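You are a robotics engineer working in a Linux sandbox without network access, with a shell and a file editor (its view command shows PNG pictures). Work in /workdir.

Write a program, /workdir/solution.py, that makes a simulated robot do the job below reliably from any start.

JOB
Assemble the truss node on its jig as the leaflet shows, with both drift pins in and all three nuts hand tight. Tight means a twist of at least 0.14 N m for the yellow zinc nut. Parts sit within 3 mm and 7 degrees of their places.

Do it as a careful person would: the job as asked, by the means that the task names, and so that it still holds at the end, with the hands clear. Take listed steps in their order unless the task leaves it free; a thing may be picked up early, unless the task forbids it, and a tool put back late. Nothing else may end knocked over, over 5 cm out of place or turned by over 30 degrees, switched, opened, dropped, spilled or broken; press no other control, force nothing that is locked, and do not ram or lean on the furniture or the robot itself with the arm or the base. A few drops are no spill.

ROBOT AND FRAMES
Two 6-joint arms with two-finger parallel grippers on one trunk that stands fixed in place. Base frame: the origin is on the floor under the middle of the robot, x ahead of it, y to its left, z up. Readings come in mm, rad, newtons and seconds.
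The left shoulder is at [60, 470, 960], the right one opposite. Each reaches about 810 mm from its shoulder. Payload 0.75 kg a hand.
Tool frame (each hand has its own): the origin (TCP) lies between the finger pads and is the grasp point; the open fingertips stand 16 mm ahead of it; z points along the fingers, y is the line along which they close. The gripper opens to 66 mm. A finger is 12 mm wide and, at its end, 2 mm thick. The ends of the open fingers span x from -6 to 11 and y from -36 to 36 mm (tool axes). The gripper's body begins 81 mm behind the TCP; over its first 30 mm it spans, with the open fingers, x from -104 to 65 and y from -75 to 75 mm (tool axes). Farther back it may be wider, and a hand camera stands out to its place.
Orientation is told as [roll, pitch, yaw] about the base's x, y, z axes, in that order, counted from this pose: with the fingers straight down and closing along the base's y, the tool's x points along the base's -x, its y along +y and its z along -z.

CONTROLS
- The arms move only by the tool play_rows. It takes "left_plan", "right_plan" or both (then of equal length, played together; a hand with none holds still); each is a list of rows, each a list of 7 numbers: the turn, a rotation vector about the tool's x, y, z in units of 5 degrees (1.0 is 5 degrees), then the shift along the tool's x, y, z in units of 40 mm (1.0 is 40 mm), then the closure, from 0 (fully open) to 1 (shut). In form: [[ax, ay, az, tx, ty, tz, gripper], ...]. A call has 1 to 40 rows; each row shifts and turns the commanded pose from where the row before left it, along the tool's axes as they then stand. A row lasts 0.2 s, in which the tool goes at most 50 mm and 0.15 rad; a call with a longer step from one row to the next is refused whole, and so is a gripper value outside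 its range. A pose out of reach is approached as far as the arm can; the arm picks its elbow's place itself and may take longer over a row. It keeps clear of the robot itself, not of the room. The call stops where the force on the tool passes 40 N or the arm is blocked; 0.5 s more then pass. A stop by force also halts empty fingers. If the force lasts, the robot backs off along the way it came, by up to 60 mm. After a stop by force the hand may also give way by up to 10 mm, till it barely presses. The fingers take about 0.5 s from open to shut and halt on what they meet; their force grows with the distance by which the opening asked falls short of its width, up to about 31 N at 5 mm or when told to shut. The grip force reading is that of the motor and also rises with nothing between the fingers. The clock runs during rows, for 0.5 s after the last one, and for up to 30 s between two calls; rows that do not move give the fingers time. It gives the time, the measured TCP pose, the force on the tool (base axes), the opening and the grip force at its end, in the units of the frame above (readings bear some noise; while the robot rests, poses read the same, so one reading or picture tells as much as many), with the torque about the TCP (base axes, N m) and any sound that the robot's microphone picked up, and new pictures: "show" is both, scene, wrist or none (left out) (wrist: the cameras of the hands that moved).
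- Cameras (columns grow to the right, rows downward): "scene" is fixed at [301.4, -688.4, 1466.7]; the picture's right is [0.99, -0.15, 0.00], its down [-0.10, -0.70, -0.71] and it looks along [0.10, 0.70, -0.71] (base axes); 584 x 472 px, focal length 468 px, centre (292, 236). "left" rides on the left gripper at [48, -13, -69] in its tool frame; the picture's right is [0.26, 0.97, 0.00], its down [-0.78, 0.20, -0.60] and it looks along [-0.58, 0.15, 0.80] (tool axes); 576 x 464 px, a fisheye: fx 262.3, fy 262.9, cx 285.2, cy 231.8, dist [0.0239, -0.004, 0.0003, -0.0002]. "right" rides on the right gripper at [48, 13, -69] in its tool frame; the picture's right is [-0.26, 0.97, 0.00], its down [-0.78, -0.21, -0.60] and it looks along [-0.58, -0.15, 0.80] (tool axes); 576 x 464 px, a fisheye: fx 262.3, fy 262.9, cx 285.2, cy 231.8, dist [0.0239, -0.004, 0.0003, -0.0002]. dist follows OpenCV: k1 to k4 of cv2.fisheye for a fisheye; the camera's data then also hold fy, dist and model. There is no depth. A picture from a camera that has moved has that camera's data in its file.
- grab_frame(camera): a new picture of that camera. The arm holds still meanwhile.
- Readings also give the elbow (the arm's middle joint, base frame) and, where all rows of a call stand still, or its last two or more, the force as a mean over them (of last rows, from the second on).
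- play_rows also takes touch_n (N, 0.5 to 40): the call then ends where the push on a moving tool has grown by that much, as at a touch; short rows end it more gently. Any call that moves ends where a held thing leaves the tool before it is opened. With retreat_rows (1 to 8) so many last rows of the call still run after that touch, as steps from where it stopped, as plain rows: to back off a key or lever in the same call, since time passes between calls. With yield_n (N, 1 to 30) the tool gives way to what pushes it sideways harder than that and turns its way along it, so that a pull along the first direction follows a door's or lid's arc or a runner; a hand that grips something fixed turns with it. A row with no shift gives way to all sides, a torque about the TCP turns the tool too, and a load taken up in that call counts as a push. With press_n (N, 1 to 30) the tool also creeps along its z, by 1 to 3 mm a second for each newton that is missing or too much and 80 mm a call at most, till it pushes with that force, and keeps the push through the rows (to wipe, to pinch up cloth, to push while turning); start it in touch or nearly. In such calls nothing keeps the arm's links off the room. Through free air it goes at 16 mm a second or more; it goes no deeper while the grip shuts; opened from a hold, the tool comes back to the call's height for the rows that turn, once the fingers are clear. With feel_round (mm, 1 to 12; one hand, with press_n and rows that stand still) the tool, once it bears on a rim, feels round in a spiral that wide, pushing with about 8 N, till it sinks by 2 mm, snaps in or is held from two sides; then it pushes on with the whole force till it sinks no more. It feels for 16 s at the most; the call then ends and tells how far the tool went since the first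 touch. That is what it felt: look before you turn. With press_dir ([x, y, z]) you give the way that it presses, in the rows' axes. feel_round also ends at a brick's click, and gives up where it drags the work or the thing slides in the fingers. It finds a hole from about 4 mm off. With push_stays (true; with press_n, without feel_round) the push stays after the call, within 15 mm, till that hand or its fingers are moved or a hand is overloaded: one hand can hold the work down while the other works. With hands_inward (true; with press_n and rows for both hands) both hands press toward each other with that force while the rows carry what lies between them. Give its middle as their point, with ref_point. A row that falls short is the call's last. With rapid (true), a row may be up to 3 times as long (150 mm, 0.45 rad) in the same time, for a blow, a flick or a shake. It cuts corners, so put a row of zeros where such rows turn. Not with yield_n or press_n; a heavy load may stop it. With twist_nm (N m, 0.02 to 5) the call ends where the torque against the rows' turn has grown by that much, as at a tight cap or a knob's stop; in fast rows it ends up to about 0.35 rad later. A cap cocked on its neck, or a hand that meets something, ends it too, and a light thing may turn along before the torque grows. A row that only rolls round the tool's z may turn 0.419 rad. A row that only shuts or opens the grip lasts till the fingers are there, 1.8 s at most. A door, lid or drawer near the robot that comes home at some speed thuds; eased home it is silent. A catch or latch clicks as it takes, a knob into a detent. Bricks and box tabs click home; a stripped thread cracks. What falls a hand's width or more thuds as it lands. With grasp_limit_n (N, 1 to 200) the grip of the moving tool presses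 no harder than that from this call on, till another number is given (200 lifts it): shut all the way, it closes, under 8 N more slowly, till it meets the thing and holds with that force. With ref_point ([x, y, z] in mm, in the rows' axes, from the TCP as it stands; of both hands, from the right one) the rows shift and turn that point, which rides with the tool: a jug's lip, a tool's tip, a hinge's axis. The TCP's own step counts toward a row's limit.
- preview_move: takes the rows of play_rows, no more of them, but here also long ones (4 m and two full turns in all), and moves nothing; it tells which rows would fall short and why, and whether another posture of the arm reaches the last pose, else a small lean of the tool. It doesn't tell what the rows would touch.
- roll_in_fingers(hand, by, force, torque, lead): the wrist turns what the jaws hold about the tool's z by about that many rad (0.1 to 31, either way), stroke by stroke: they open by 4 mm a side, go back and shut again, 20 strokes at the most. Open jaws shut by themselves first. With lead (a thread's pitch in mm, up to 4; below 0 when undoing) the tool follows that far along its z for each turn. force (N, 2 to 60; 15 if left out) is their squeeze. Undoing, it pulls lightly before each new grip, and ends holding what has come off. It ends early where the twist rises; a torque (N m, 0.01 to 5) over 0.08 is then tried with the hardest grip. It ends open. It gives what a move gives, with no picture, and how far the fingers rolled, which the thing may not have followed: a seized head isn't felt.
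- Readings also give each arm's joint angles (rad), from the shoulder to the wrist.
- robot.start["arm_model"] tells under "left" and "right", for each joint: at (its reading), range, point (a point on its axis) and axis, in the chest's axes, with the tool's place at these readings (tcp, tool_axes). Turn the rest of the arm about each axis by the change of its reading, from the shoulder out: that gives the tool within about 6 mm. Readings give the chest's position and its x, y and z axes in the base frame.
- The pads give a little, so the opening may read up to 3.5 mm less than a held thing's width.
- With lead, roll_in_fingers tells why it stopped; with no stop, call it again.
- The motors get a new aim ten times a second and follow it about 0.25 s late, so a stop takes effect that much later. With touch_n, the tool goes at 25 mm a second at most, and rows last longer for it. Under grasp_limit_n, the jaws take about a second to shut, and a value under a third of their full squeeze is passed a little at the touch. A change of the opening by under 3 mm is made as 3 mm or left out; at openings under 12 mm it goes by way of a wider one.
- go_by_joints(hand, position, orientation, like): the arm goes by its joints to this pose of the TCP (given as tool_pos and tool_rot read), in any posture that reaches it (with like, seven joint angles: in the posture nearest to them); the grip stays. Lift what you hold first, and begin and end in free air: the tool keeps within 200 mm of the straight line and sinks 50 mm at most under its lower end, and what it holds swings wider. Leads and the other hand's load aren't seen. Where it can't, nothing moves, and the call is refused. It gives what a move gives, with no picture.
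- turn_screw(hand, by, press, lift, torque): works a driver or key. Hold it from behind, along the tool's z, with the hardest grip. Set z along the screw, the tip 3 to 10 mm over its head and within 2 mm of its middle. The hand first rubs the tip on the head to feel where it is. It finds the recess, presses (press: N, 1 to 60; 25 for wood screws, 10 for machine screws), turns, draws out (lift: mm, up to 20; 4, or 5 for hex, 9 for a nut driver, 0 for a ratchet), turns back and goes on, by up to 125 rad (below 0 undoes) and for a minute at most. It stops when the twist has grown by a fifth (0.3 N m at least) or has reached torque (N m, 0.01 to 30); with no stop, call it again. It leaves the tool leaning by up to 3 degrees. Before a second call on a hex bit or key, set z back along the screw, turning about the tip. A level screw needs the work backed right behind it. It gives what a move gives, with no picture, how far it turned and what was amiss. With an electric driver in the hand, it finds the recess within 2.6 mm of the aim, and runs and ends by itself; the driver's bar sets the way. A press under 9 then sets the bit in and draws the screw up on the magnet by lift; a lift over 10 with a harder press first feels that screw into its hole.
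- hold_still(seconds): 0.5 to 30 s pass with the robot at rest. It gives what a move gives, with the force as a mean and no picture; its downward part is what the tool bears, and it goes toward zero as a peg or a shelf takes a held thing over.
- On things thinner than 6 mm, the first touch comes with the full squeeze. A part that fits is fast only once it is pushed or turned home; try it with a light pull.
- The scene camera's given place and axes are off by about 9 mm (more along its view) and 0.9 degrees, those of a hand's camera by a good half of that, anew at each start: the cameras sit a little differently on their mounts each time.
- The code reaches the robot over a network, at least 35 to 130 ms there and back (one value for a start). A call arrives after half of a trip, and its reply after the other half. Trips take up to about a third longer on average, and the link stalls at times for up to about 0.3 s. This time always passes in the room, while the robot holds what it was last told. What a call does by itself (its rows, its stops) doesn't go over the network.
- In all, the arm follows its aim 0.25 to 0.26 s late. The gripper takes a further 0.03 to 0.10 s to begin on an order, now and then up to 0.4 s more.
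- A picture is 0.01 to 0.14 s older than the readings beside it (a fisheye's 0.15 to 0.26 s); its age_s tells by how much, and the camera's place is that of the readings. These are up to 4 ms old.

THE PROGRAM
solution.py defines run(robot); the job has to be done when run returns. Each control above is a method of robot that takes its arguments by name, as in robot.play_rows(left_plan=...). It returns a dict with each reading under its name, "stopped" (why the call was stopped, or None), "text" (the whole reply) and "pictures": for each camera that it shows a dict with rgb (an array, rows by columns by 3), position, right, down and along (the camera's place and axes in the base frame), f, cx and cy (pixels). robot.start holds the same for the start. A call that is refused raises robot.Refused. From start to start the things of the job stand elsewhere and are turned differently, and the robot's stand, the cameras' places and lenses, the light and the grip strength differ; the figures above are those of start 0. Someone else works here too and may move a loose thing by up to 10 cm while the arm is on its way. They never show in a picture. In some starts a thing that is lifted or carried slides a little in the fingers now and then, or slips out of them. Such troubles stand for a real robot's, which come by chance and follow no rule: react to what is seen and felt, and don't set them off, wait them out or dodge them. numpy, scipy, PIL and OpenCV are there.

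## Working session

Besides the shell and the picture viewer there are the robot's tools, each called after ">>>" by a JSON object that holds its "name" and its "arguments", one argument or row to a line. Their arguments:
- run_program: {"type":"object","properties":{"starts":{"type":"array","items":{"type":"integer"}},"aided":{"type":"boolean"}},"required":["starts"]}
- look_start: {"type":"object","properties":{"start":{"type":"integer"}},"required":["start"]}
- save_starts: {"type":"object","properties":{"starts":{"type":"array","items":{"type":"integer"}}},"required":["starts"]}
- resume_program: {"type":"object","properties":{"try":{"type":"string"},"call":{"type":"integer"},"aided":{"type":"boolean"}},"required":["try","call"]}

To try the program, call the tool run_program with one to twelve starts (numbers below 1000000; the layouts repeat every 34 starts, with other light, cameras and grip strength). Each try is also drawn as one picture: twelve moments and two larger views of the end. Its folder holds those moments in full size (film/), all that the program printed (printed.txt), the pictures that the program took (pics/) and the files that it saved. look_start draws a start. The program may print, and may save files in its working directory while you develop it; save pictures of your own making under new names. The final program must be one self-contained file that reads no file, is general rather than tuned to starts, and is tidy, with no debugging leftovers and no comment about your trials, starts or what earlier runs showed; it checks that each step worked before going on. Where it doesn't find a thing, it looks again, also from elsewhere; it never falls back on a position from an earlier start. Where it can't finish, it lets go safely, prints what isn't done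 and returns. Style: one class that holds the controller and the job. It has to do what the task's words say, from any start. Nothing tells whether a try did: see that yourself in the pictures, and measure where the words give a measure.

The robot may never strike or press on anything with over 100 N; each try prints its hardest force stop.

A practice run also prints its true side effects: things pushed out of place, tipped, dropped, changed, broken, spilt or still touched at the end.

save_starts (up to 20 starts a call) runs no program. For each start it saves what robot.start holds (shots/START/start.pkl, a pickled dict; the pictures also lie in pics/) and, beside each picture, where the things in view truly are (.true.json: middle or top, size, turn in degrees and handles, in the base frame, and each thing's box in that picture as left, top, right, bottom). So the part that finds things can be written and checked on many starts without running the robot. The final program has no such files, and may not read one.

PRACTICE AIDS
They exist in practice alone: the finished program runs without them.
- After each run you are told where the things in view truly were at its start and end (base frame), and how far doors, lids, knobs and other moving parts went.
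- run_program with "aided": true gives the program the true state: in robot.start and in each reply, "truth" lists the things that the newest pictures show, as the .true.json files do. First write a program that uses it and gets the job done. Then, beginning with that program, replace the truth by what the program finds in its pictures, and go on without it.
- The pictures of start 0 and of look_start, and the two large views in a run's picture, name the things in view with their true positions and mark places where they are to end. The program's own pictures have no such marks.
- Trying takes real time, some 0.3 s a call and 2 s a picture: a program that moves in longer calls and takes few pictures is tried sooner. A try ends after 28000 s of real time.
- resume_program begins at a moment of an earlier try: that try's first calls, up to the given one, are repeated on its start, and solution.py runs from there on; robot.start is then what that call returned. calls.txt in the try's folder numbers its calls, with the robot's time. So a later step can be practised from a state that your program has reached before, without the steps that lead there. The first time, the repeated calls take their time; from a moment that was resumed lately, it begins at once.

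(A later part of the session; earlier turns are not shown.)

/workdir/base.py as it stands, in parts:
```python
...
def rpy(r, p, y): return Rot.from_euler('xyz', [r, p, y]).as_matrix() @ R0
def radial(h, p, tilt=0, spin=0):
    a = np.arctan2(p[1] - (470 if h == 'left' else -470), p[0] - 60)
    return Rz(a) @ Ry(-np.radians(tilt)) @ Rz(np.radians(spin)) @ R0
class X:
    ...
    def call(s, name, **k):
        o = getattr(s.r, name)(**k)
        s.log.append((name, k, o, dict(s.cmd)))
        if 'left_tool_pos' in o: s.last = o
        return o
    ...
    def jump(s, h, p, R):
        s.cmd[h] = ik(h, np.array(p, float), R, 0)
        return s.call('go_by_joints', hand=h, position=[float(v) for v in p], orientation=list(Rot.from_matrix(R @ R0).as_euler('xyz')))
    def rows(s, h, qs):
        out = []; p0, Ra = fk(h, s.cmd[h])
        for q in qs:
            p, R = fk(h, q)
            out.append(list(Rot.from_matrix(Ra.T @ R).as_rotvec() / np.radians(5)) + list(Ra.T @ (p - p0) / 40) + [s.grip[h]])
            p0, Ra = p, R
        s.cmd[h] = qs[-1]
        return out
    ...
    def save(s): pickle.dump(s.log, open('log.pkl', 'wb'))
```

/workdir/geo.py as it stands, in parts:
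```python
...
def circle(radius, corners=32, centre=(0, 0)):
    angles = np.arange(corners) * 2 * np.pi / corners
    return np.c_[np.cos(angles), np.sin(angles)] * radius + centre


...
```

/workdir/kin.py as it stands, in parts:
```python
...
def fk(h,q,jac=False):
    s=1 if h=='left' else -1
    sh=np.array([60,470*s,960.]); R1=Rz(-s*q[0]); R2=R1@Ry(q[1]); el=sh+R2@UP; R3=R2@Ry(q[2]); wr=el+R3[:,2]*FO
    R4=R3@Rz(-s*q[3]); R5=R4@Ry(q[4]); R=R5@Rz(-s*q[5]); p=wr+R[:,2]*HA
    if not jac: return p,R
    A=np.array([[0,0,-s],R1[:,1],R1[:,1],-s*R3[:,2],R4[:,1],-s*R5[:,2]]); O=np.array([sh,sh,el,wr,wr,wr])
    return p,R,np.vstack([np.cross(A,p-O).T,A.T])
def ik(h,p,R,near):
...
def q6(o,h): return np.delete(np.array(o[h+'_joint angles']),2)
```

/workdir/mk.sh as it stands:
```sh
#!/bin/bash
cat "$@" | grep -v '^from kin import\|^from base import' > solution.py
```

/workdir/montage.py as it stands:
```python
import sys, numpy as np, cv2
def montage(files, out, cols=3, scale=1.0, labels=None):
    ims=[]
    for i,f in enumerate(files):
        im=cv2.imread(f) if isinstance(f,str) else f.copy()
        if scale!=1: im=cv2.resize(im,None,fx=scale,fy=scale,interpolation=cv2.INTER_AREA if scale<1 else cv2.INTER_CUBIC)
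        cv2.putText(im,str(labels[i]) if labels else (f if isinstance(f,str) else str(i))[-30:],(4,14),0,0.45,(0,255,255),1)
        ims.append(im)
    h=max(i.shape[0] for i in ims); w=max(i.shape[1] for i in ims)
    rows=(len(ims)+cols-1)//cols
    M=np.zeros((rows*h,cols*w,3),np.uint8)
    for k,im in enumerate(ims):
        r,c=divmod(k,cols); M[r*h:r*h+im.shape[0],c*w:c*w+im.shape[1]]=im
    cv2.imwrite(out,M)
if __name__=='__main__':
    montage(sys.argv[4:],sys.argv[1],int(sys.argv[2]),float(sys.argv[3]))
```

View /workdir/tmp/m.png

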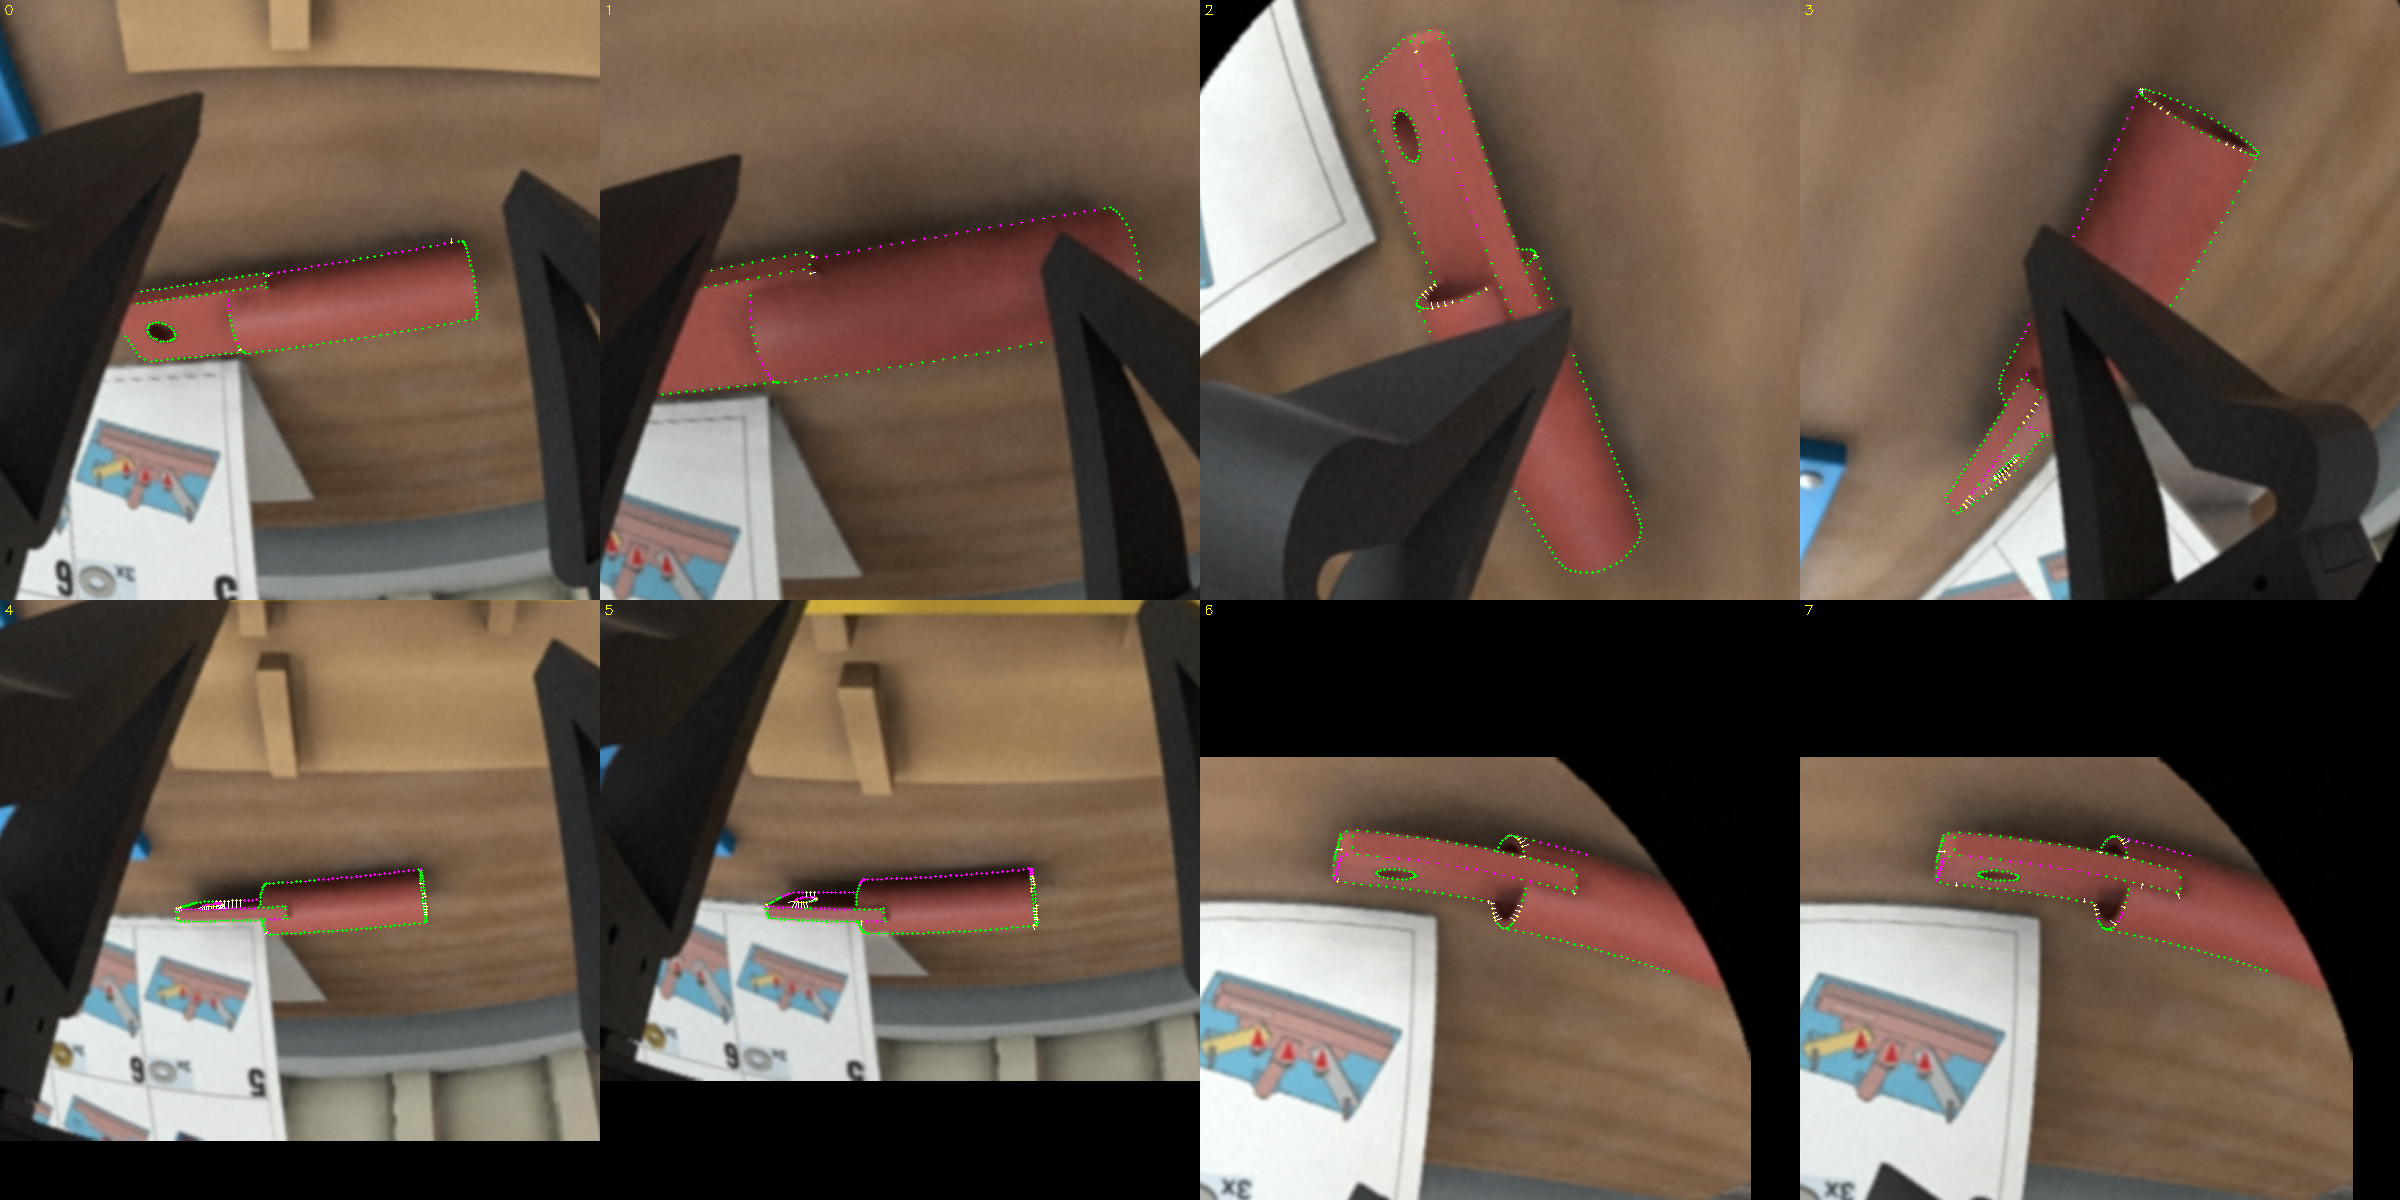

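```bash
cd /workdir
cat runs/007_start0/calls.txt | tail -3; ls -la --time-style=full-iso runs/007_start0 | head -20; python3 - <<'EOF'
import pickle,numpy as np
from kin import *
from base import rpy
np.set_printoptions(precision=1,suppress=True,linewidth=200)
L=pickle.load(open('runs/007_start0/log.pkl','rb'))
print(len(L)); print(L[-1][2]['text']); print({k:v for k,v in L[-1][2].items() if k not in('text','pictures')})
for n,k,o,c in L[-140:-95]:
    h='left' if 'left_plan' in k or k.get('hand')=='left' else 'right'
    q=ik(h,np.array(o[h+'_tool_pos']),rpy(*o[h+'_tool_rot']),0)
    print(h[0],len(k.get(h+'_plan',[])),(c[h]*1000).round(1),((c[h]-q)*1000).round(1),o[h+'_contact_force'])
EOF
```

```text
252 386.4 s play_rows
253 387.8 s play_rows
254 388.6 s play_rows
total 45796
drwxr-xr-x 4 agent agent     4096 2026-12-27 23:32:35.170943042 +0000 .
drwxr-xr-x 7 agent agent     4096 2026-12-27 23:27:52.674932717 +0000 ..
-rw-r--r-- 1 agent agent     5483 1970-01-01 00:00:00.000000000 +0000 calls.txt
drwxr-xr-x 2 agent agent     4096 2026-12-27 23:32:35.134943041 +0000 film
-rw-r--r-- 1 agent agent  1306158 1970-01-01 00:00:00.000000000 +0000 film.png
-rw-r--r-- 1 agent agent 45549766 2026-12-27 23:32:23.690942622 +0000 log.pkl
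drwxr-xr-x 2 agent agent     4096 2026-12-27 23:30:30.634560548 +0000 pics
-rw-r--r-- 1 agent agent       60 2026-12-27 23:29:45.502936841 +0000 printed.txt
-rw-r--r-- 1 agent agent     5952 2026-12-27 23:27:52.682279453 +0000 solution.py
255
t: 388.6
left_tool_pos: [435.1, 63.3, 852.8]
left_tool_rot: [-0.004, -0.141, -0.824]
left_contact_force: [-0.4, -0.4, -1.0]
left_ft_torque: [0.06, 0.01, 0.03]
left_width: 66.1
left_gripper_force: 0.1
left_joint angles: [0.824, 0.714, 0.0, 1.189, 0.005, 1.1, -0.002]
left_elbow: [223.8, 292.9, 1148.0]
right_tool_pos: [395.6, -248.8, 892.4]
right_tool_rot: [0.002, 0.023, 0.569]
right_contact_force: [1.5, 0.9, -1.1]
right_ft_torque: [-0.08, 0.07, 0.05]
right_width: 66.1
right_gripper_force: 0.1
right_joint angles: [0.581, 0.283, 0.0, 1.772, 0.003, 1.11, 0.01]
right_elbow: [178.0, -393.0, 1231.1]
right joints allow a turn about the tool's z of: [2.967, -2.967]
chest position: [0.0, 0.0, 960.0]
chest axes: [[1.0, 0.0, 0.0], [0.0, 1.0, 0.0], [0.0, 0.0, 1.0]]
{'stopped': None, 't': 388.6, 'left_tool_pos': [435.1, 63.3, 852.8], 'left_tool_rot': [-0.004, -0.141, -0.824], 'left_contact_force': [-0.4, -0.4, -1.0], 'left_ft_torque': [0.06, 0.01, 0.03], 'left_width': 66.1, 'left_gripper_force': 0.1, 'left_joint angles': [0.824, 0.714, 0.0, 1.189, 0.005, 1.1, -0.002], 'left_elbow': [223.8, 292.9, 1148.0], 'right_tool_pos': [395.6, -248.8, 892.4], 'right_tool_rot': [0.002, 0.023, 0.569], 'right_contact_force': [1.5, 0.9, -1.1], 'right_ft_torque': [-0.08, 0.07, 0.05], 'right_width': 66.1, 'right_gripper_force': 0.1, 'right_joint angles': [0.581, 0.283, 0.0, 1.772, 0.003, 1.11, 0.01], 'right_elbow': [178.0, -393.0, 1231.1], "right joints allow a turn about the tool's z of": [2.967, -2.967], 'chest position': [0.0, 0.0, 960.0], 'chest axes': [[1.0, 0.0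, 0.0], [0.0, 1.0, 0.0], [0.0, 0.0, 1.0]]}
l 23 [ 825.9  688.6 1185.     2.1 1093.     7.2] [  2.5  -7.5 -21.4   1.2   3.8  -0.6] [-4.2, 4.4, 1.1]
l 4 [ 842.3  677.1 1146.9  -12.5 1104.5  -46.5] [  1.  -19.  -19.5   4.1   6.4  -3.2] [1.2, -1.1, 0.2]
l 2 [ 819.   666.3 1157.5  -10.9 1097.4    8.2] [ -2.2 -30.  -14.4   7.8   8.9  -3.5] [3.3, -4.3, -0.3]
l 2 [ 820.8  718.5 1158.9    7.  1121.8    1.9] [ -0.6 -13.6 -10.    2.1   6.2  -0.3] [-4.9, 6.1, -0.2]
l 4 [ 808.5  672.8 1163.     4.4 1083.5   -4.2] [  0.2 -46.1  -5.9   3.7  -4.3  -0.2] [3.0, -1.8, -1.4]
l 1 [ 834.2  695.5 1179.3  -13.1 1101.1   15.7] [  3.  -23.2   0.   -0.6   9.4   2.8] [2.1, -2.9, 0.1]
l 3 [ 853.2  666.  1202.4   26.9 1119.3    5.3] [  0.9 -35.7 -16.1   5.6  17.3  -1.3] [5.9, -6.7, -1.9]
l 5 [ 852.5  730.4 1208.2   26.3 1110.8  -24.2] [ -0.5  -3.5 -16.1   4.   16.1  -5. ] [0.1, 0.2, 2.0]
l 4 [ 823.3  704.3 1146.4    7.9 1112.3   13.9] [  1.4 -31.1 -12.2   3.    4.8  -2.6] [0.5, 0.2, -2.0]
l 1 [ 810.1  682.5 1148.8   34.8 1093.8    6.6] [ -3.  -42.5 -11.4   1.7   3.7   0.1] [3.9, -4.2, -2.1]
l 5 [ 818.2  722.9 1198.6   12.7 1059.6    1. ] [ 2.4 -5.8 -8.9  2.5  6.2 -1.6] [0.6, -0.7, 2.2]
l 5 [ 843.4  678.9 1208.6  -26.4 1090.5   18.7] [  2.6 -39.7  -5.9  -1.6  10.7   0.2] [6.2, -5.9, -2.0]
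l 4 [ 824.3  731.3 1175.9  -12.7 1096.1  -21.8] [ -2.4  -4.9 -23.7   7.3  12.7  -4.2] [-4.4, 4.1, 0.2]
l 3 [ 836.   702.8 1198.1  -15.1 1137.5   -5.7] [  0.2 -34.8  -8.4   4.4  10.2   5.1] [4.5, -5.5, -2.2]
l 3 [ 854.8  682.6 1157.5    5.  1124.3    3.2] [ -1.5 -38.1 -22.4   3.5   9.2  -1.5] [1.2, -1.3, -2.8]
l 5 [ 796.5  663.2 1182.2   19.8 1100.4  -21.5] [ -1.4 -38.1 -10.5   7.6   6.6  -4. ] [6.3, -6.2, -1.1]
l 5 [ 840.8  665.6 1157.9   12.4 1058.7    7.7] [ -0.4 -34.2 -22.6   3.4  10.5  -2.7] [3.1, -4.2, -0.7]
l 3 [ 825.5  689.7 1176.2   13.9 1088.5   28.4] [-0.8 -9.9 -5.8  0.2  9.   2.1] [-0.5, -1.6, 0.4]
l 2 [ 837.9  708.1 1195.5   15.8 1120.6    1.5] [  0.7 -13.6   4.9  -0.5   3.3  -3.4] [0.6, 0.6, 1.1]
l 2 [ 820.7  675.8 1143.7    5.2 1092.3  -20.6] [ -3.8 -41.6 -16.2  -1.9  -1.   -4. ] [1.5, -1.9, -2.5]
l 4 [ 802.5  696.6 1179.3   26.4 1103.4   20.8] [ -2.6 -18.9  -5.3   5.2   7.4   2.8] [2.7, -2.1, -0.5]
l 3 [ 846.4  643.9 1196.7    6.8 1112.2    7.4] [ -1.2 -33.9 -16.6  -1.8  10.9  -4.1] [5.4, -6.2, -1.6]
l 2 [ 831.   697.6 1165.   -38.  1101.5  -16.1] [ -2.  -11.2 -11.8  -0.4   0.3  -4.4] [-3.9, 5.5, -0.2]
l 1 [ 817.6  692.9 1155.2  -10.2 1103.5  -29.7] [ -5.8 -16.9 -18.9  10.6   3.1 -10.8] [-4.3, 4.0, -0.6]
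l 1 [ 829.4  689.1 1148.4  -48.  1113.9   -6. ] [  2.  -20.8 -18.   -2.5  10.4   0.9] [-1.9, 1.4, -1.9]
l 3 [ 818.6  727.5 1171.2    1.7 1073.9   32.9] [ -2.9  -7.3 -11.    4.8   8.3   2.3] [-1.4, 2.1, 1.8]
l 3 [ 841.7  712.6 1173.1   18.3 1111.1   12.3] [  2.6 -23.9 -12.    1.8  10.4   0.8] [3.4, -3.2, 0.1]
l 5 [ 793.9  711.8 1133.5   -4.8 1099.6  -20.9] [  0.3 -24.6 -17.5  -1.1   4.5   0.5] [-2.7, 2.6, -2.1]
l 5 [ 835.6  687.2 1163.4   10.4 1094.2   27.8] [ -0.2 -40.7  -7.5   2.    6.7   2.2] [7.2, -7.4, -1.1]
l 4 [ 813.9  652.3 1146.    21.7 1102.7   -5.7] [  1.4 -37.  -24.    4.7  12.3  -2.1] [0.7, -1.3, -2.8]
l 4 [ 856.2  665.6 1160.4   -9.5 1115.4  -13.3] [  0.5 -22.6 -11.2   0.2  11.8   1.3] [3.8, -3.9, 0.7]
l 4 [ 791.3  705.8 1188.3   -9.5 1107.   -25.9] [  1.4  -0.6 -20.9   1.5  12.3   1. ] [1.1, -0.2, 1.9]
l 2 [ 813.9  718.8 1174.9   46.2 1087.9   11.6] [ -0.7  -7.9 -19.    8.3   1.5   3.9] [-4.5, 5.4, 0.9]
l 5 [ 834.7  691.1 1160.9  -17.4 1165.    -1.5] [  1.6 -35.4 -15.8   2.7   8.7  -1.8] [-0.7, 1.3, -3.0]
l 4 [ 783.   678.2 1185.7  -10.  1130.9   20. ] [ -0.  -40.9  -3.7   4.5  -1.3   2.9] [6.8, -6.3, -1.4]
l 3 [ 818.6  681.2 1165.2  -14.7 1115.7   15.9] [ -1.7 -36.9 -18.8   0.4   2.   -3. ] [0.5, -1.9, -2.4]
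l 2 [ 810.8  679.4 1154.5   -9.6 1072.6  -11.4] [ -3.5 -38.5 -16.9   3.4  -5.6  -3.1] [0.5, -1.4, -3.2]
l 3 [ 819.9  699.8 1167.3   17.6 1105.7   -3.8] [ -0.5 -17.3 -11.8   7.9  14.2  -1.7] [2.9, -3.4, 0.3]
l 4 [ 848.9  688.  1159.9    2.  1103.3   10.7] [ -1.8 -28.6 -19.2   1.9   7.4  -1.8] [0.7, -1.0, -0.4]
l 3 [ 831.4  699.7 1165.5    1.6 1095.4   23.5] [ -0.6 -16.1 -18.    0.6  15.2   5.2] [2.4, -4.3, 0.0]
l 2 [ 816.3  686.7 1161.5   -3.5 1103.6    7.7] [ -3.9 -30.1 -18.5   2.4   6.7  -3.1] [3.3, -2.6, -1.6]
l 4 [ 821.5  677.  1163.9   27.6 1114.1   -7.8] [  0.9 -38.4 -14.    5.3   8.8  -5.3] [2.0, -3.3, -2.6]
l 1 [ 810.   681.5 1171.9    0.3 1096.2  -12.9] [ -3.6 -34.4  -9.    0.7   3.5  -1.7] [5.4, -5.7, -1.3]
l 4 [ 827.9  687.5 1170.    -5.3 1074.3    1.2] [  2.9 -27.1 -14.   -1.1   4.3   1.2] [1.6, -1.9, -0.3]
l 2 [ 812.6  681.2 1165.8    7.3 1092.   -14.3] [  0.8 -33.7 -16.2  -0.9   8.2   3.5] [-0.4, 0.3, -2.5]
```

```bash
cd /workdir && cat > tmp/e1.py <<'EOF'
def run(robot):
    x=X(robot)
    x.jump('left',(430,120,870),radial('left',(430,120,870),10))
    x.jump('right',(400,-230,900),radial('right',(400,-230,900),0))
    q0={h:x.cmd[h].copy() for h in x.cmd}
    def both(dl,dr,n=1,wait=0):
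        x.call('play_rows',left_plan=x.rows('left',[x.cmd['left']+dl*(i+1)/n for i in range(n)]+[x.cmd['left']+dl]*wait),right_plan=x.rows('right',[x.cmd['right']+dr*(i+1)/n for i in range(n)]+[x.cmd['right']+dr]*wait))
    u=np.array([1,2,1.5,1.5,1.5,1.5])*1e-3
    for s in (1,-1,1):
        for i in range(26): both(s*u,s*u*2,1)
    for i in range(3): both(0*u,0*u,5)
    rng=np.random.default_rng(0)
    for i in range(40):
        d=rng.choice([-1,1],6)*rng.uniform(8,25,6)*u
        d-=0.3*(x.cmd['left']-q0['left'])
        both(d,d,int(rng.choice([4,8,16])))
    x.save()
EOF
./mk.sh kin.py base.py tmp/e1.py
```

```text
(no output)
```

>>> {"name": "run_program", "arguments": {
  "starts": [0,5]
}}

```text
start 0: the program ran to its end; ended at 184 s after 123 calls; force stops 0; side effects: none; picture: runs/008_start0/film.png
truly, at the start (base frame, mm): long flat brace middle [318.0, 353.0, 765.0], turned -98.0 degrees; short flat brace middle [402.0, 341.0, 765.0], turned -98.0 degrees; tube strut middle [624.0, 260.0, 757.0], turned 4.0 degrees; drift pin middle [476.0, -295.0, 792.0], turned -95.0 degrees; drift pin middle [469.0, -374.0, 792.0], turned -95.0 degrees; large washer middle [393.0, -269.0, 759.0], turned -95.0 degrees; large washer middle [388.0, -327.0, 759.0], turned -95.0 degrees; large washer middle [383.0, -384.0, 759.0], turned -95.0 degrees; yellow zinc nut middle [495.0, -41.0, 757.0], turned -89.0 degrees; yellow zinc nut middle [626.0, -175.0, 745.0], turned -173.0 degrees; yellow zinc nut middle [529.0, -93.0, 757.0], turned 176.0 degrees; brace rest middle [402.0, 341.0, 750.0], turned -98.0 degrees; fixings holder middle [390.0, -327.0, 760.0], turned -95.0 degrees
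truly, at the end (base frame, mm): long flat brace middle [318.0, 353.0, 765.0], turned -98.0 degrees; short flat brace middle [402.0, 341.0, 765.0], turned -98.0 degrees; tube strut middle [624.0, 260.0, 757.0], turned 4.0 degrees; drift pin middle [476.0, -295.0, 792.0], turned -95.0 degrees; drift pin middle [469.0, -374.0, 792.0], turned -95.0 degrees; large washer middle [393.0, -269.0, 759.0], turned -95.0 degrees; large washer middle [388.0, -327.0, 759.0], turned -95.0 degrees; large washer middle [383.0, -384.0, 759.0], turned -95.0 degrees; yellow zinc nut middle [495.0, -41.0, 757.0], turned -89.0 degrees; yellow zinc nut middle [626.0, -175.0, 745.0], turned -173.0 degrees; yellow zinc nut middle [529.0, -93.0, 757.0], turned 176.0 degrees; fixings holder middle [390.0, -327.0, 760.0], turned -95.0 degrees; brace rest middle [402.0, 341.0, 750.0], turned -98.0 degrees; truss node leaflet middle [776.0, 18.0, 873.0], turned -88.0 degrees

start 5: the program ran to its end; ended at 184 s after 123 calls; force stops 0; side effects: none; picture: runs/008_start5/film.png
truly, at the start (base frame, mm): long flat brace middle [356.0, 325.0, 765.0], turned -70.0 degrees; short flat brace middle [436.0, 354.0, 765.0], turned -70.0 degrees; tube strut middle [626.0, 288.0, 757.0], turned -163.0 degrees; drift pin middle [559.0, -327.0, 792.0], turned -101.0 degrees; drift pin middle [543.0, -405.0, 792.0], turned -101.0 degrees; large washer middle [479.0, -292.0, 759.0], turned -101.0 degrees; large washer middle [468.0, -349.0, 759.0], turned -101.0 degrees; large washer middle [456.0, -406.0, 759.0], turned -101.0 degrees; yellow zinc nut middle [527.0, -211.0, 757.0], turned 45.0 degrees; yellow zinc nut middle [718.0, -359.0, 745.0], turned -74.0 degrees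; yellow zinc nut middle [512.0, -516.0, 745.0], turned -124.0 degrees; fixings holder middle [470.0, -350.0, 760.0], turned -101.0 degrees; brace rest middle [436.0, 354.0, 750.0], turned -70.0 degrees
truly, at the end (base frame, mm): long flat brace middle [356.0, 325.0, 765.0], turned -70.0 degrees; short flat brace middle [436.0, 354.0, 765.0], turned -70.0 degrees; tube strut middle [626.0, 288.0, 757.0], turned -163.0 degrees; drift pin middle [559.0, -327.0, 792.0], turned -101.0 degrees; drift pin middle [543.0, -405.0, 792.0], turned -101.0 degrees; large washer middle [479.0, -292.0, 759.0], turned -101.0 degrees; large washer middle [468.0, -349.0, 759.0], turned -101.0 degrees; large washer middle [456.0, -406.0, 759.0], turned -101.0 degrees; yellow zinc nut middle [527.0, -211.0, 757.0], turned 45.0 degrees; yellow zinc nut middle [718.0, -359.0, 745.0], turned -74.0 degrees; yellow zinc nut middle [512.0, -516.0, 745.0], turned -124.0 degrees; fixings holder middle [470.0, -350.0, 760.0], turned -101.0 degrees; brace rest middle [436.0, 354.0, 750.0], turned -70.0 degrees; truss node leaflet middle [763.0, -66.0, 873.0], turned -76.0 degrees
```

```bash
ls /workdir/runs
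```

```text
002_start1
004_start0
005_start0
006_start0
007_start0
008_start0
008_start5
```

```bash
cd /workdir && cat > plot.py <<'EOF'
import numpy as np, cv2
COL=[(200,0,0),(0,0,220),(0,150,0),(0,160,220),(180,0,180),(0,0,0)]
def plot(series,title='',w=620,h=300,lines=True):
    im=np.full((h,w,3),255,'u1'); X=np.concatenate([s[0] for s in series]); Y=np.concatenate([s[1] for s in series])
    x0,x1,y0,y1=X.min(),X.max()+1e-9,Y.min(),Y.max()+1e-9
    f=lambda x,y:(int(45+(x-x0)/(x1-x0)*(w-55)),int(h-20-(y-y0)/(y1-y0)*(h-40)))
    for y in np.linspace(y0,y1,5): cv2.line(im,f(x0,y),f(x1,y),(225,)*3); cv2.putText(im,f'{y:.1f}',(0,f(x0,y)[1]+4),0,.38,(0,0,0))
    for x in np.linspace(x0,x1,5): cv2.putText(im,f'{x:.1f}',(f(x,y0)[0]-20,h-4),0,.38,(0,0,0))
    for k,(xs,ys) in enumerate(series):
        P=[f(a,b) for a,b in zip(xs,ys)]
        for p in P: cv2.circle(im,p,2,COL[k%6],-1)
        if lines: cv2.polylines(im,[np.array(P)],False,COL[k%6])
    cv2.putText(im,title,(120,13),0,.45,(0,0,0)); return im
EOF
cat > tmp/a1.py <<'EOF'
import pickle,numpy as np
from kin import *
from base import rpy
from plot import plot
from montage import montage
def qread(o,h):
    q=q6(o,h); p,R,J=fk(h,q,True)
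    e=np.r_[np.array(o[h+'_tool_pos'])-p,Rot.from_matrix(rpy(*o[h+'_tool_rot'])@R.T).as_rotvec()]
    W=np.r_[[1/.1]*3,[1/.001]*3]
    return q+np.linalg.lstsq(np.vstack([J*W[:,None],np.eye(6)/.001]),np.r_[e*W,np.zeros(6)],rcond=None)[0]
if __name__=='__main__':
  ims=[]
  for j in range(6):
    for st,h in((0,'left'),(0,'right'),(5,'left')):
        L=pickle.load(open(f'runs/008_start{st}/log.pkl','rb'))[3:]
        C=np.array([l[3][h] for l in L])*1000; Q=np.array([qread(l[2],h) for l in L])*1000
        n=np.arange(len(C)); ims.append(plot([(n[:81],(C-Q)[:81,j]),(n[81:][np.diff(Q[:,j])[80:]>.5],(C-Q)[81:,j][np.diff(Q[:,j])[80:]>.5]),(n[81:][np.diff(Q[:,j])[80:]<-.5],(C-Q)[81:,j][np.diff(Q[:,j])[80:]<-.5])],f'{st} {h} j{j} cmd-read',h=230))
  montage(ims,'tmp/m.png',3,labels=['']*18)
EOF
python3 tmp/a1.py
```

```text
(no output)
```

View /workdir/tmp/m.png

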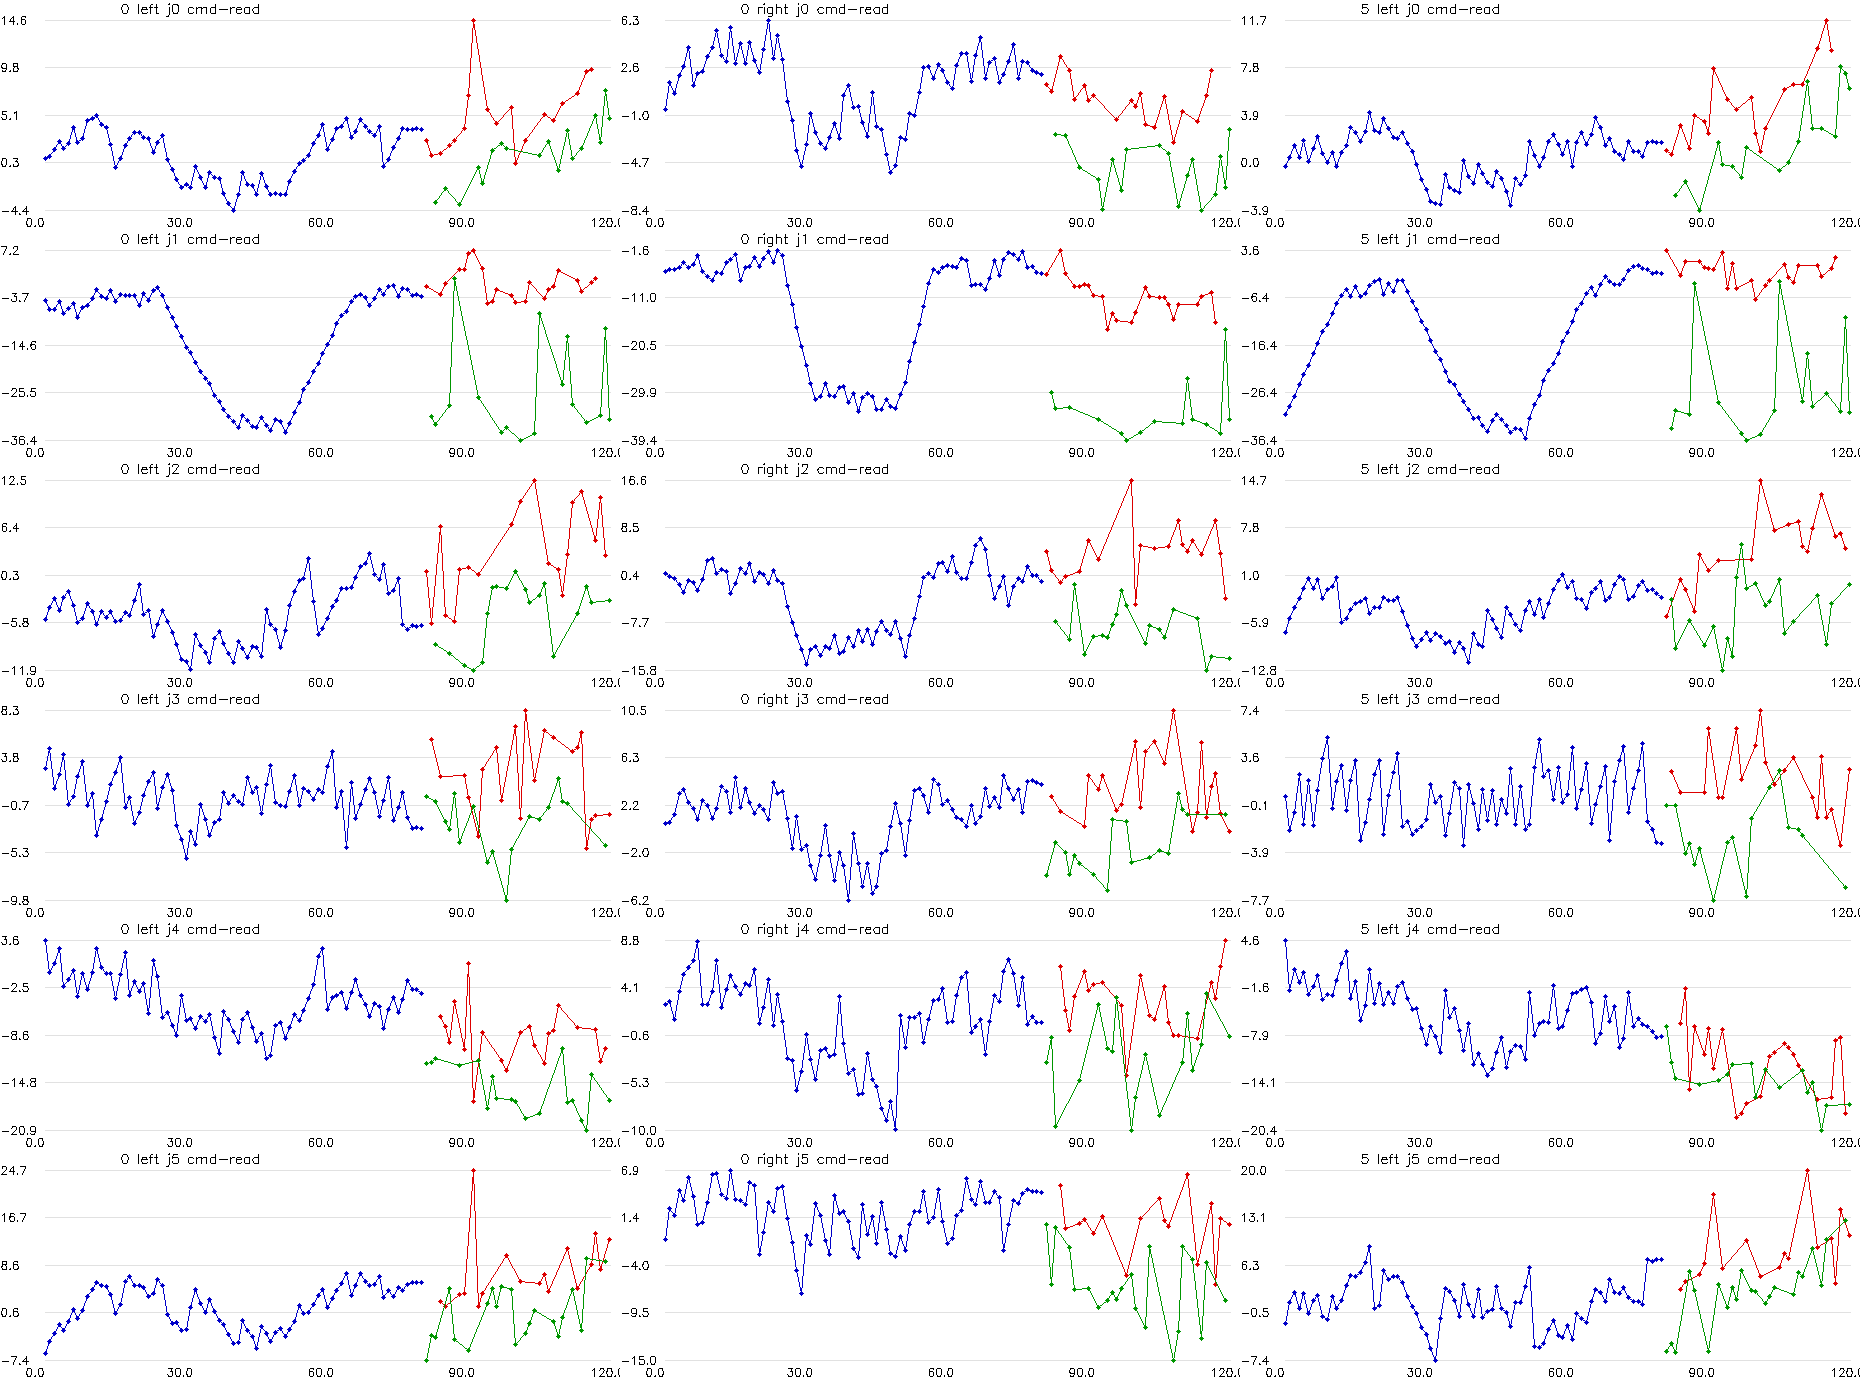

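```bash
cd /workdir && cat > tmp/a2.py <<'EOF'
from tmp.a1 import *
np.set_printoptions(precision=1,suppress=True,linewidth=200,formatter={'float':lambda v:f'{v:5.1f}'})
L=pickle.load(open(f'runs/008_start5/log.pkl','rb'))[2:]
h='left'
Q=np.array([qread(l[2],h) for l in L])*1000; C=np.array([l[3][h] for l in L])*1000
Pp=np.array([l[2][h+'_tool_pos'] for l in L]); Pc=np.array([fk(h,c/1000)[0] for c in C])
for i in list(range(1,40))+list(range(76,84)): print(i,Q[i]-Q[i-1],Pp[i]-Pp[i-1],Pc[i]-Pc[i-1],round(L[i][2]['t']-L[i-1][2]['t'],1))
EOF
python3 tmp/a2.py
```

```text
1 [  0.3  -1.2   8.6   0.1  -8.9   0.1] [ -0.8   0.5  -1.7] [ -1.2   0.1  -1.5] 0.8
2 [  0.2   0.3  -0.5   4.2   8.2  -1.6] [ -1.6   0.4  -0.2] [ -1.2   0.1  -1.5] 0.9
3 [  0.0  -0.1  -0.0   0.0  -1.3   0.0] [  0.2  -0.2   0.1] [ -1.2   0.1  -1.5] 0.8
4 [  2.0  -0.4   0.1  -1.5   3.3   3.9] [ -1.0  -0.1   0.1] [ -1.2   0.1  -1.5] 0.8
5 [ -0.4  -0.2   0.0   5.5   0.1  -0.7] [ -0.5  -0.5   0.1] [ -1.2   0.1  -1.5] 0.8
6 [  2.7   0.3   0.1  -2.0   4.4   4.4] [ -1.4  -0.1  -0.3] [ -1.2   0.1  -1.5] 0.8
7 [ -0.0  -0.7   3.0   5.1   0.4  -0.4] [ -1.3   0.1  -0.5] [ -1.2   0.1  -1.5] 1.0
8 [  0.0  -0.1   0.2  -1.3   0.1   0.9] [  0.1   0.2   0.0] [ -1.2   0.1  -1.5] 0.8
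9 [  2.4  -0.5   4.3  -1.0   4.7   4.5] [ -2.4   0.9  -1.1] [ -1.2   0.1  -1.5] 1.0
10 [  1.8   0.6   0.1  -0.2   0.8   1.9] [ -0.8  -0.4  -0.4] [ -1.2   0.2  -1.5] 0.9
11 [  0.1  -0.4   1.1   7.1   1.6  -1.9] [ -1.3  -0.5  -0.1] [ -1.2   0.2  -1.5] 0.8
12 [  2.2   0.1   0.2  -0.6  -0.4   3.2] [ -0.7  -0.7  -0.1] [ -1.2   0.2  -1.5] 0.8
13 [ -0.2   0.3   8.0   0.2  -0.8   0.4] [ -1.8   1.8  -2.4] [ -1.3   0.2  -1.5] 0.8
14 [  0.4   0.7   0.8   5.1  -0.1  -0.7] [ -1.0  -0.5  -0.6] [ -1.3   0.2  -1.5] 0.9
15 [ -0.5   3.5   0.3  -0.9   7.8   0.1] [ -1.2   1.7  -1.9] [ -1.3   0.2  -1.4] 0.8
16 [  1.5  -0.2   0.7  -0.1  -0.8   1.7] [ -0.5  -0.5  -0.1] [ -1.3   0.2  -1.4] 0.8
17 [  1.7   4.2   1.1   7.8   6.6   0.8] [ -3.1   0.0  -2.5] [ -1.3   0.2  -1.4] 1.0
18 [  0.2   1.3   1.1   0.1  -0.4   0.1] [ -0.4   0.2  -0.9] [ -1.3   0.2  -1.4] 0.8
19 [ -0.5   0.3   3.7  -0.4  -3.3  -0.7] [ -0.2   0.7  -1.1] [ -1.3   0.2  -1.4] 0.8
20 [  2.4   1.2   0.6  -0.4   6.0  10.4] [ -1.9   0.3  -0.8] [ -1.3   0.2  -1.4] 0.8
21 [  1.2   1.6   1.6   0.3  -1.2   1.0] [ -0.8  -0.1  -1.2] [ -1.3   0.2  -1.4] 0.9
22 [ -0.1   5.3  -0.0   7.4   4.3  -3.5] [ -1.9   0.2  -2.6] [ -1.3   0.2  -1.4] 0.8
23 [  1.8  -0.5   2.0  -1.6  -0.1   2.8] [ -0.9   0.0  -0.3] [ -1.3   0.2  -1.4] 0.9
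24 [  1.7   3.7   1.5  -0.4   3.0   1.0] [ -1.7   0.6  -2.2] [ -1.3   0.2  -1.4] 1.0
25 [  1.1  -0.1   1.0  -0.0  -0.8   1.6] [ -0.5  -0.3  -0.2] [ -1.3   0.2  -1.4] 0.8
26 [  0.5   1.8   3.6   7.3   0.9   2.3] [ -2.2   0.1  -1.8] [ -1.3   0.2  -1.4] 0.8
27 [ -0.1   0.3   0.5  -1.9   0.6   0.5] [  0.0   0.5  -0.3] [  1.3  -0.2   1.4] 0.8
28 [ -0.3   0.2   0.4  -0.5  -0.1  -0.0] [  0.1   0.3  -0.2] [  1.3  -0.2   1.4] 0.9
29 [  0.1  -0.3  -0.3  -1.8  -1.6  -0.5] [  0.5  -0.1   0.2] [  1.3  -0.2   1.4] 0.8
30 [  0.2   0.5  -2.5  -1.8   1.1   0.6] [  0.6  -0.3   0.4] [  1.3  -0.2   1.4] 0.8
31 [ -0.1  -0.3  -2.5  -2.0   0.7  -0.5] [  0.8  -0.2   0.8] [  1.3  -0.2   1.4] 0.9
32 [ -0.0   0.2  -0.3  -4.3  -3.8   0.5] [  1.1  -0.1   0.0] [  1.3  -0.2   1.4] 0.8
33 [ -0.8   0.4  -2.6  -0.1  -0.3   0.1] [  1.0  -0.4   0.5] [  1.3  -0.2   1.4] 0.8
34 [ -0.9  -0.2  -1.1  -2.0   0.7  -7.4] [  0.7   0.4   0.4] [  1.3  -0.2   1.4] 0.8
35 [ -3.5   0.4  -0.4   1.6  -9.6  -5.8] [  2.5  -0.4   0.0] [  1.3  -0.2   1.4] 0.8
36 [  0.1   0.1  -1.8  -3.3   2.0  -1.1] [  0.5   0.2   0.4] [  1.3  -0.2   1.4] 0.8
37 [ -0.7  -1.4   0.1  -4.0  -2.7  -0.3] [  1.2   0.3   0.7] [  1.3  -0.2   1.4] 0.8
38 [ -0.8   0.2  -3.0  -1.0   1.5   0.9] [  0.9  -0.1   0.7] [  1.3  -0.2   1.4] 0.8
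39 [ -3.6  -0.5  -0.7   3.0   1.1  -6.1] [  1.0   0.8   0.4] [  1.3  -0.2   1.5] 0.8
76 [  1.0   1.9  -0.1   0.0   0.4   1.5] [ -0.5  -0.2  -0.9] [ -1.3   0.2  -1.4] 1.0
77 [  1.4   2.6   0.8  -0.6   2.3   1.9] [ -1.2   0.4  -1.5] [ -1.3   0.2  -1.4] 0.8
78 [ -0.1   2.2   2.8   7.7   1.8  -5.0] [ -2.0   0.2  -1.8] [ -1.3   0.2  -1.4] 0.8
79 [ -0.1   0.8  -0.1   0.7   0.7   0.3] [ -0.2   0.1  -0.3] [  0.0   0.0   0.0] 1.6
80 [  0.1  -0.1   0.6   1.0   0.7  -0.2] [ -0.4   0.1  -0.1] [  0.0   0.0   0.0] 1.6
81 [ -0.0   0.1   0.6   0.1  -0.1   0.0] [ -0.1   0.1  -0.2] [  0.0   0.0   0.0] 1.6
82 [  1.1  23.2  26.3 -42.2 -43.7 -24.4] [  1.9   7.5 -17.9] [  1.8   7.2 -19.5] 2.3
83 [  1.0 -27.2  -4.7  31.4 -20.1 -21.1] [  2.8 -10.7  14.6] [  6.0 -14.2  32.6] 3.8
```

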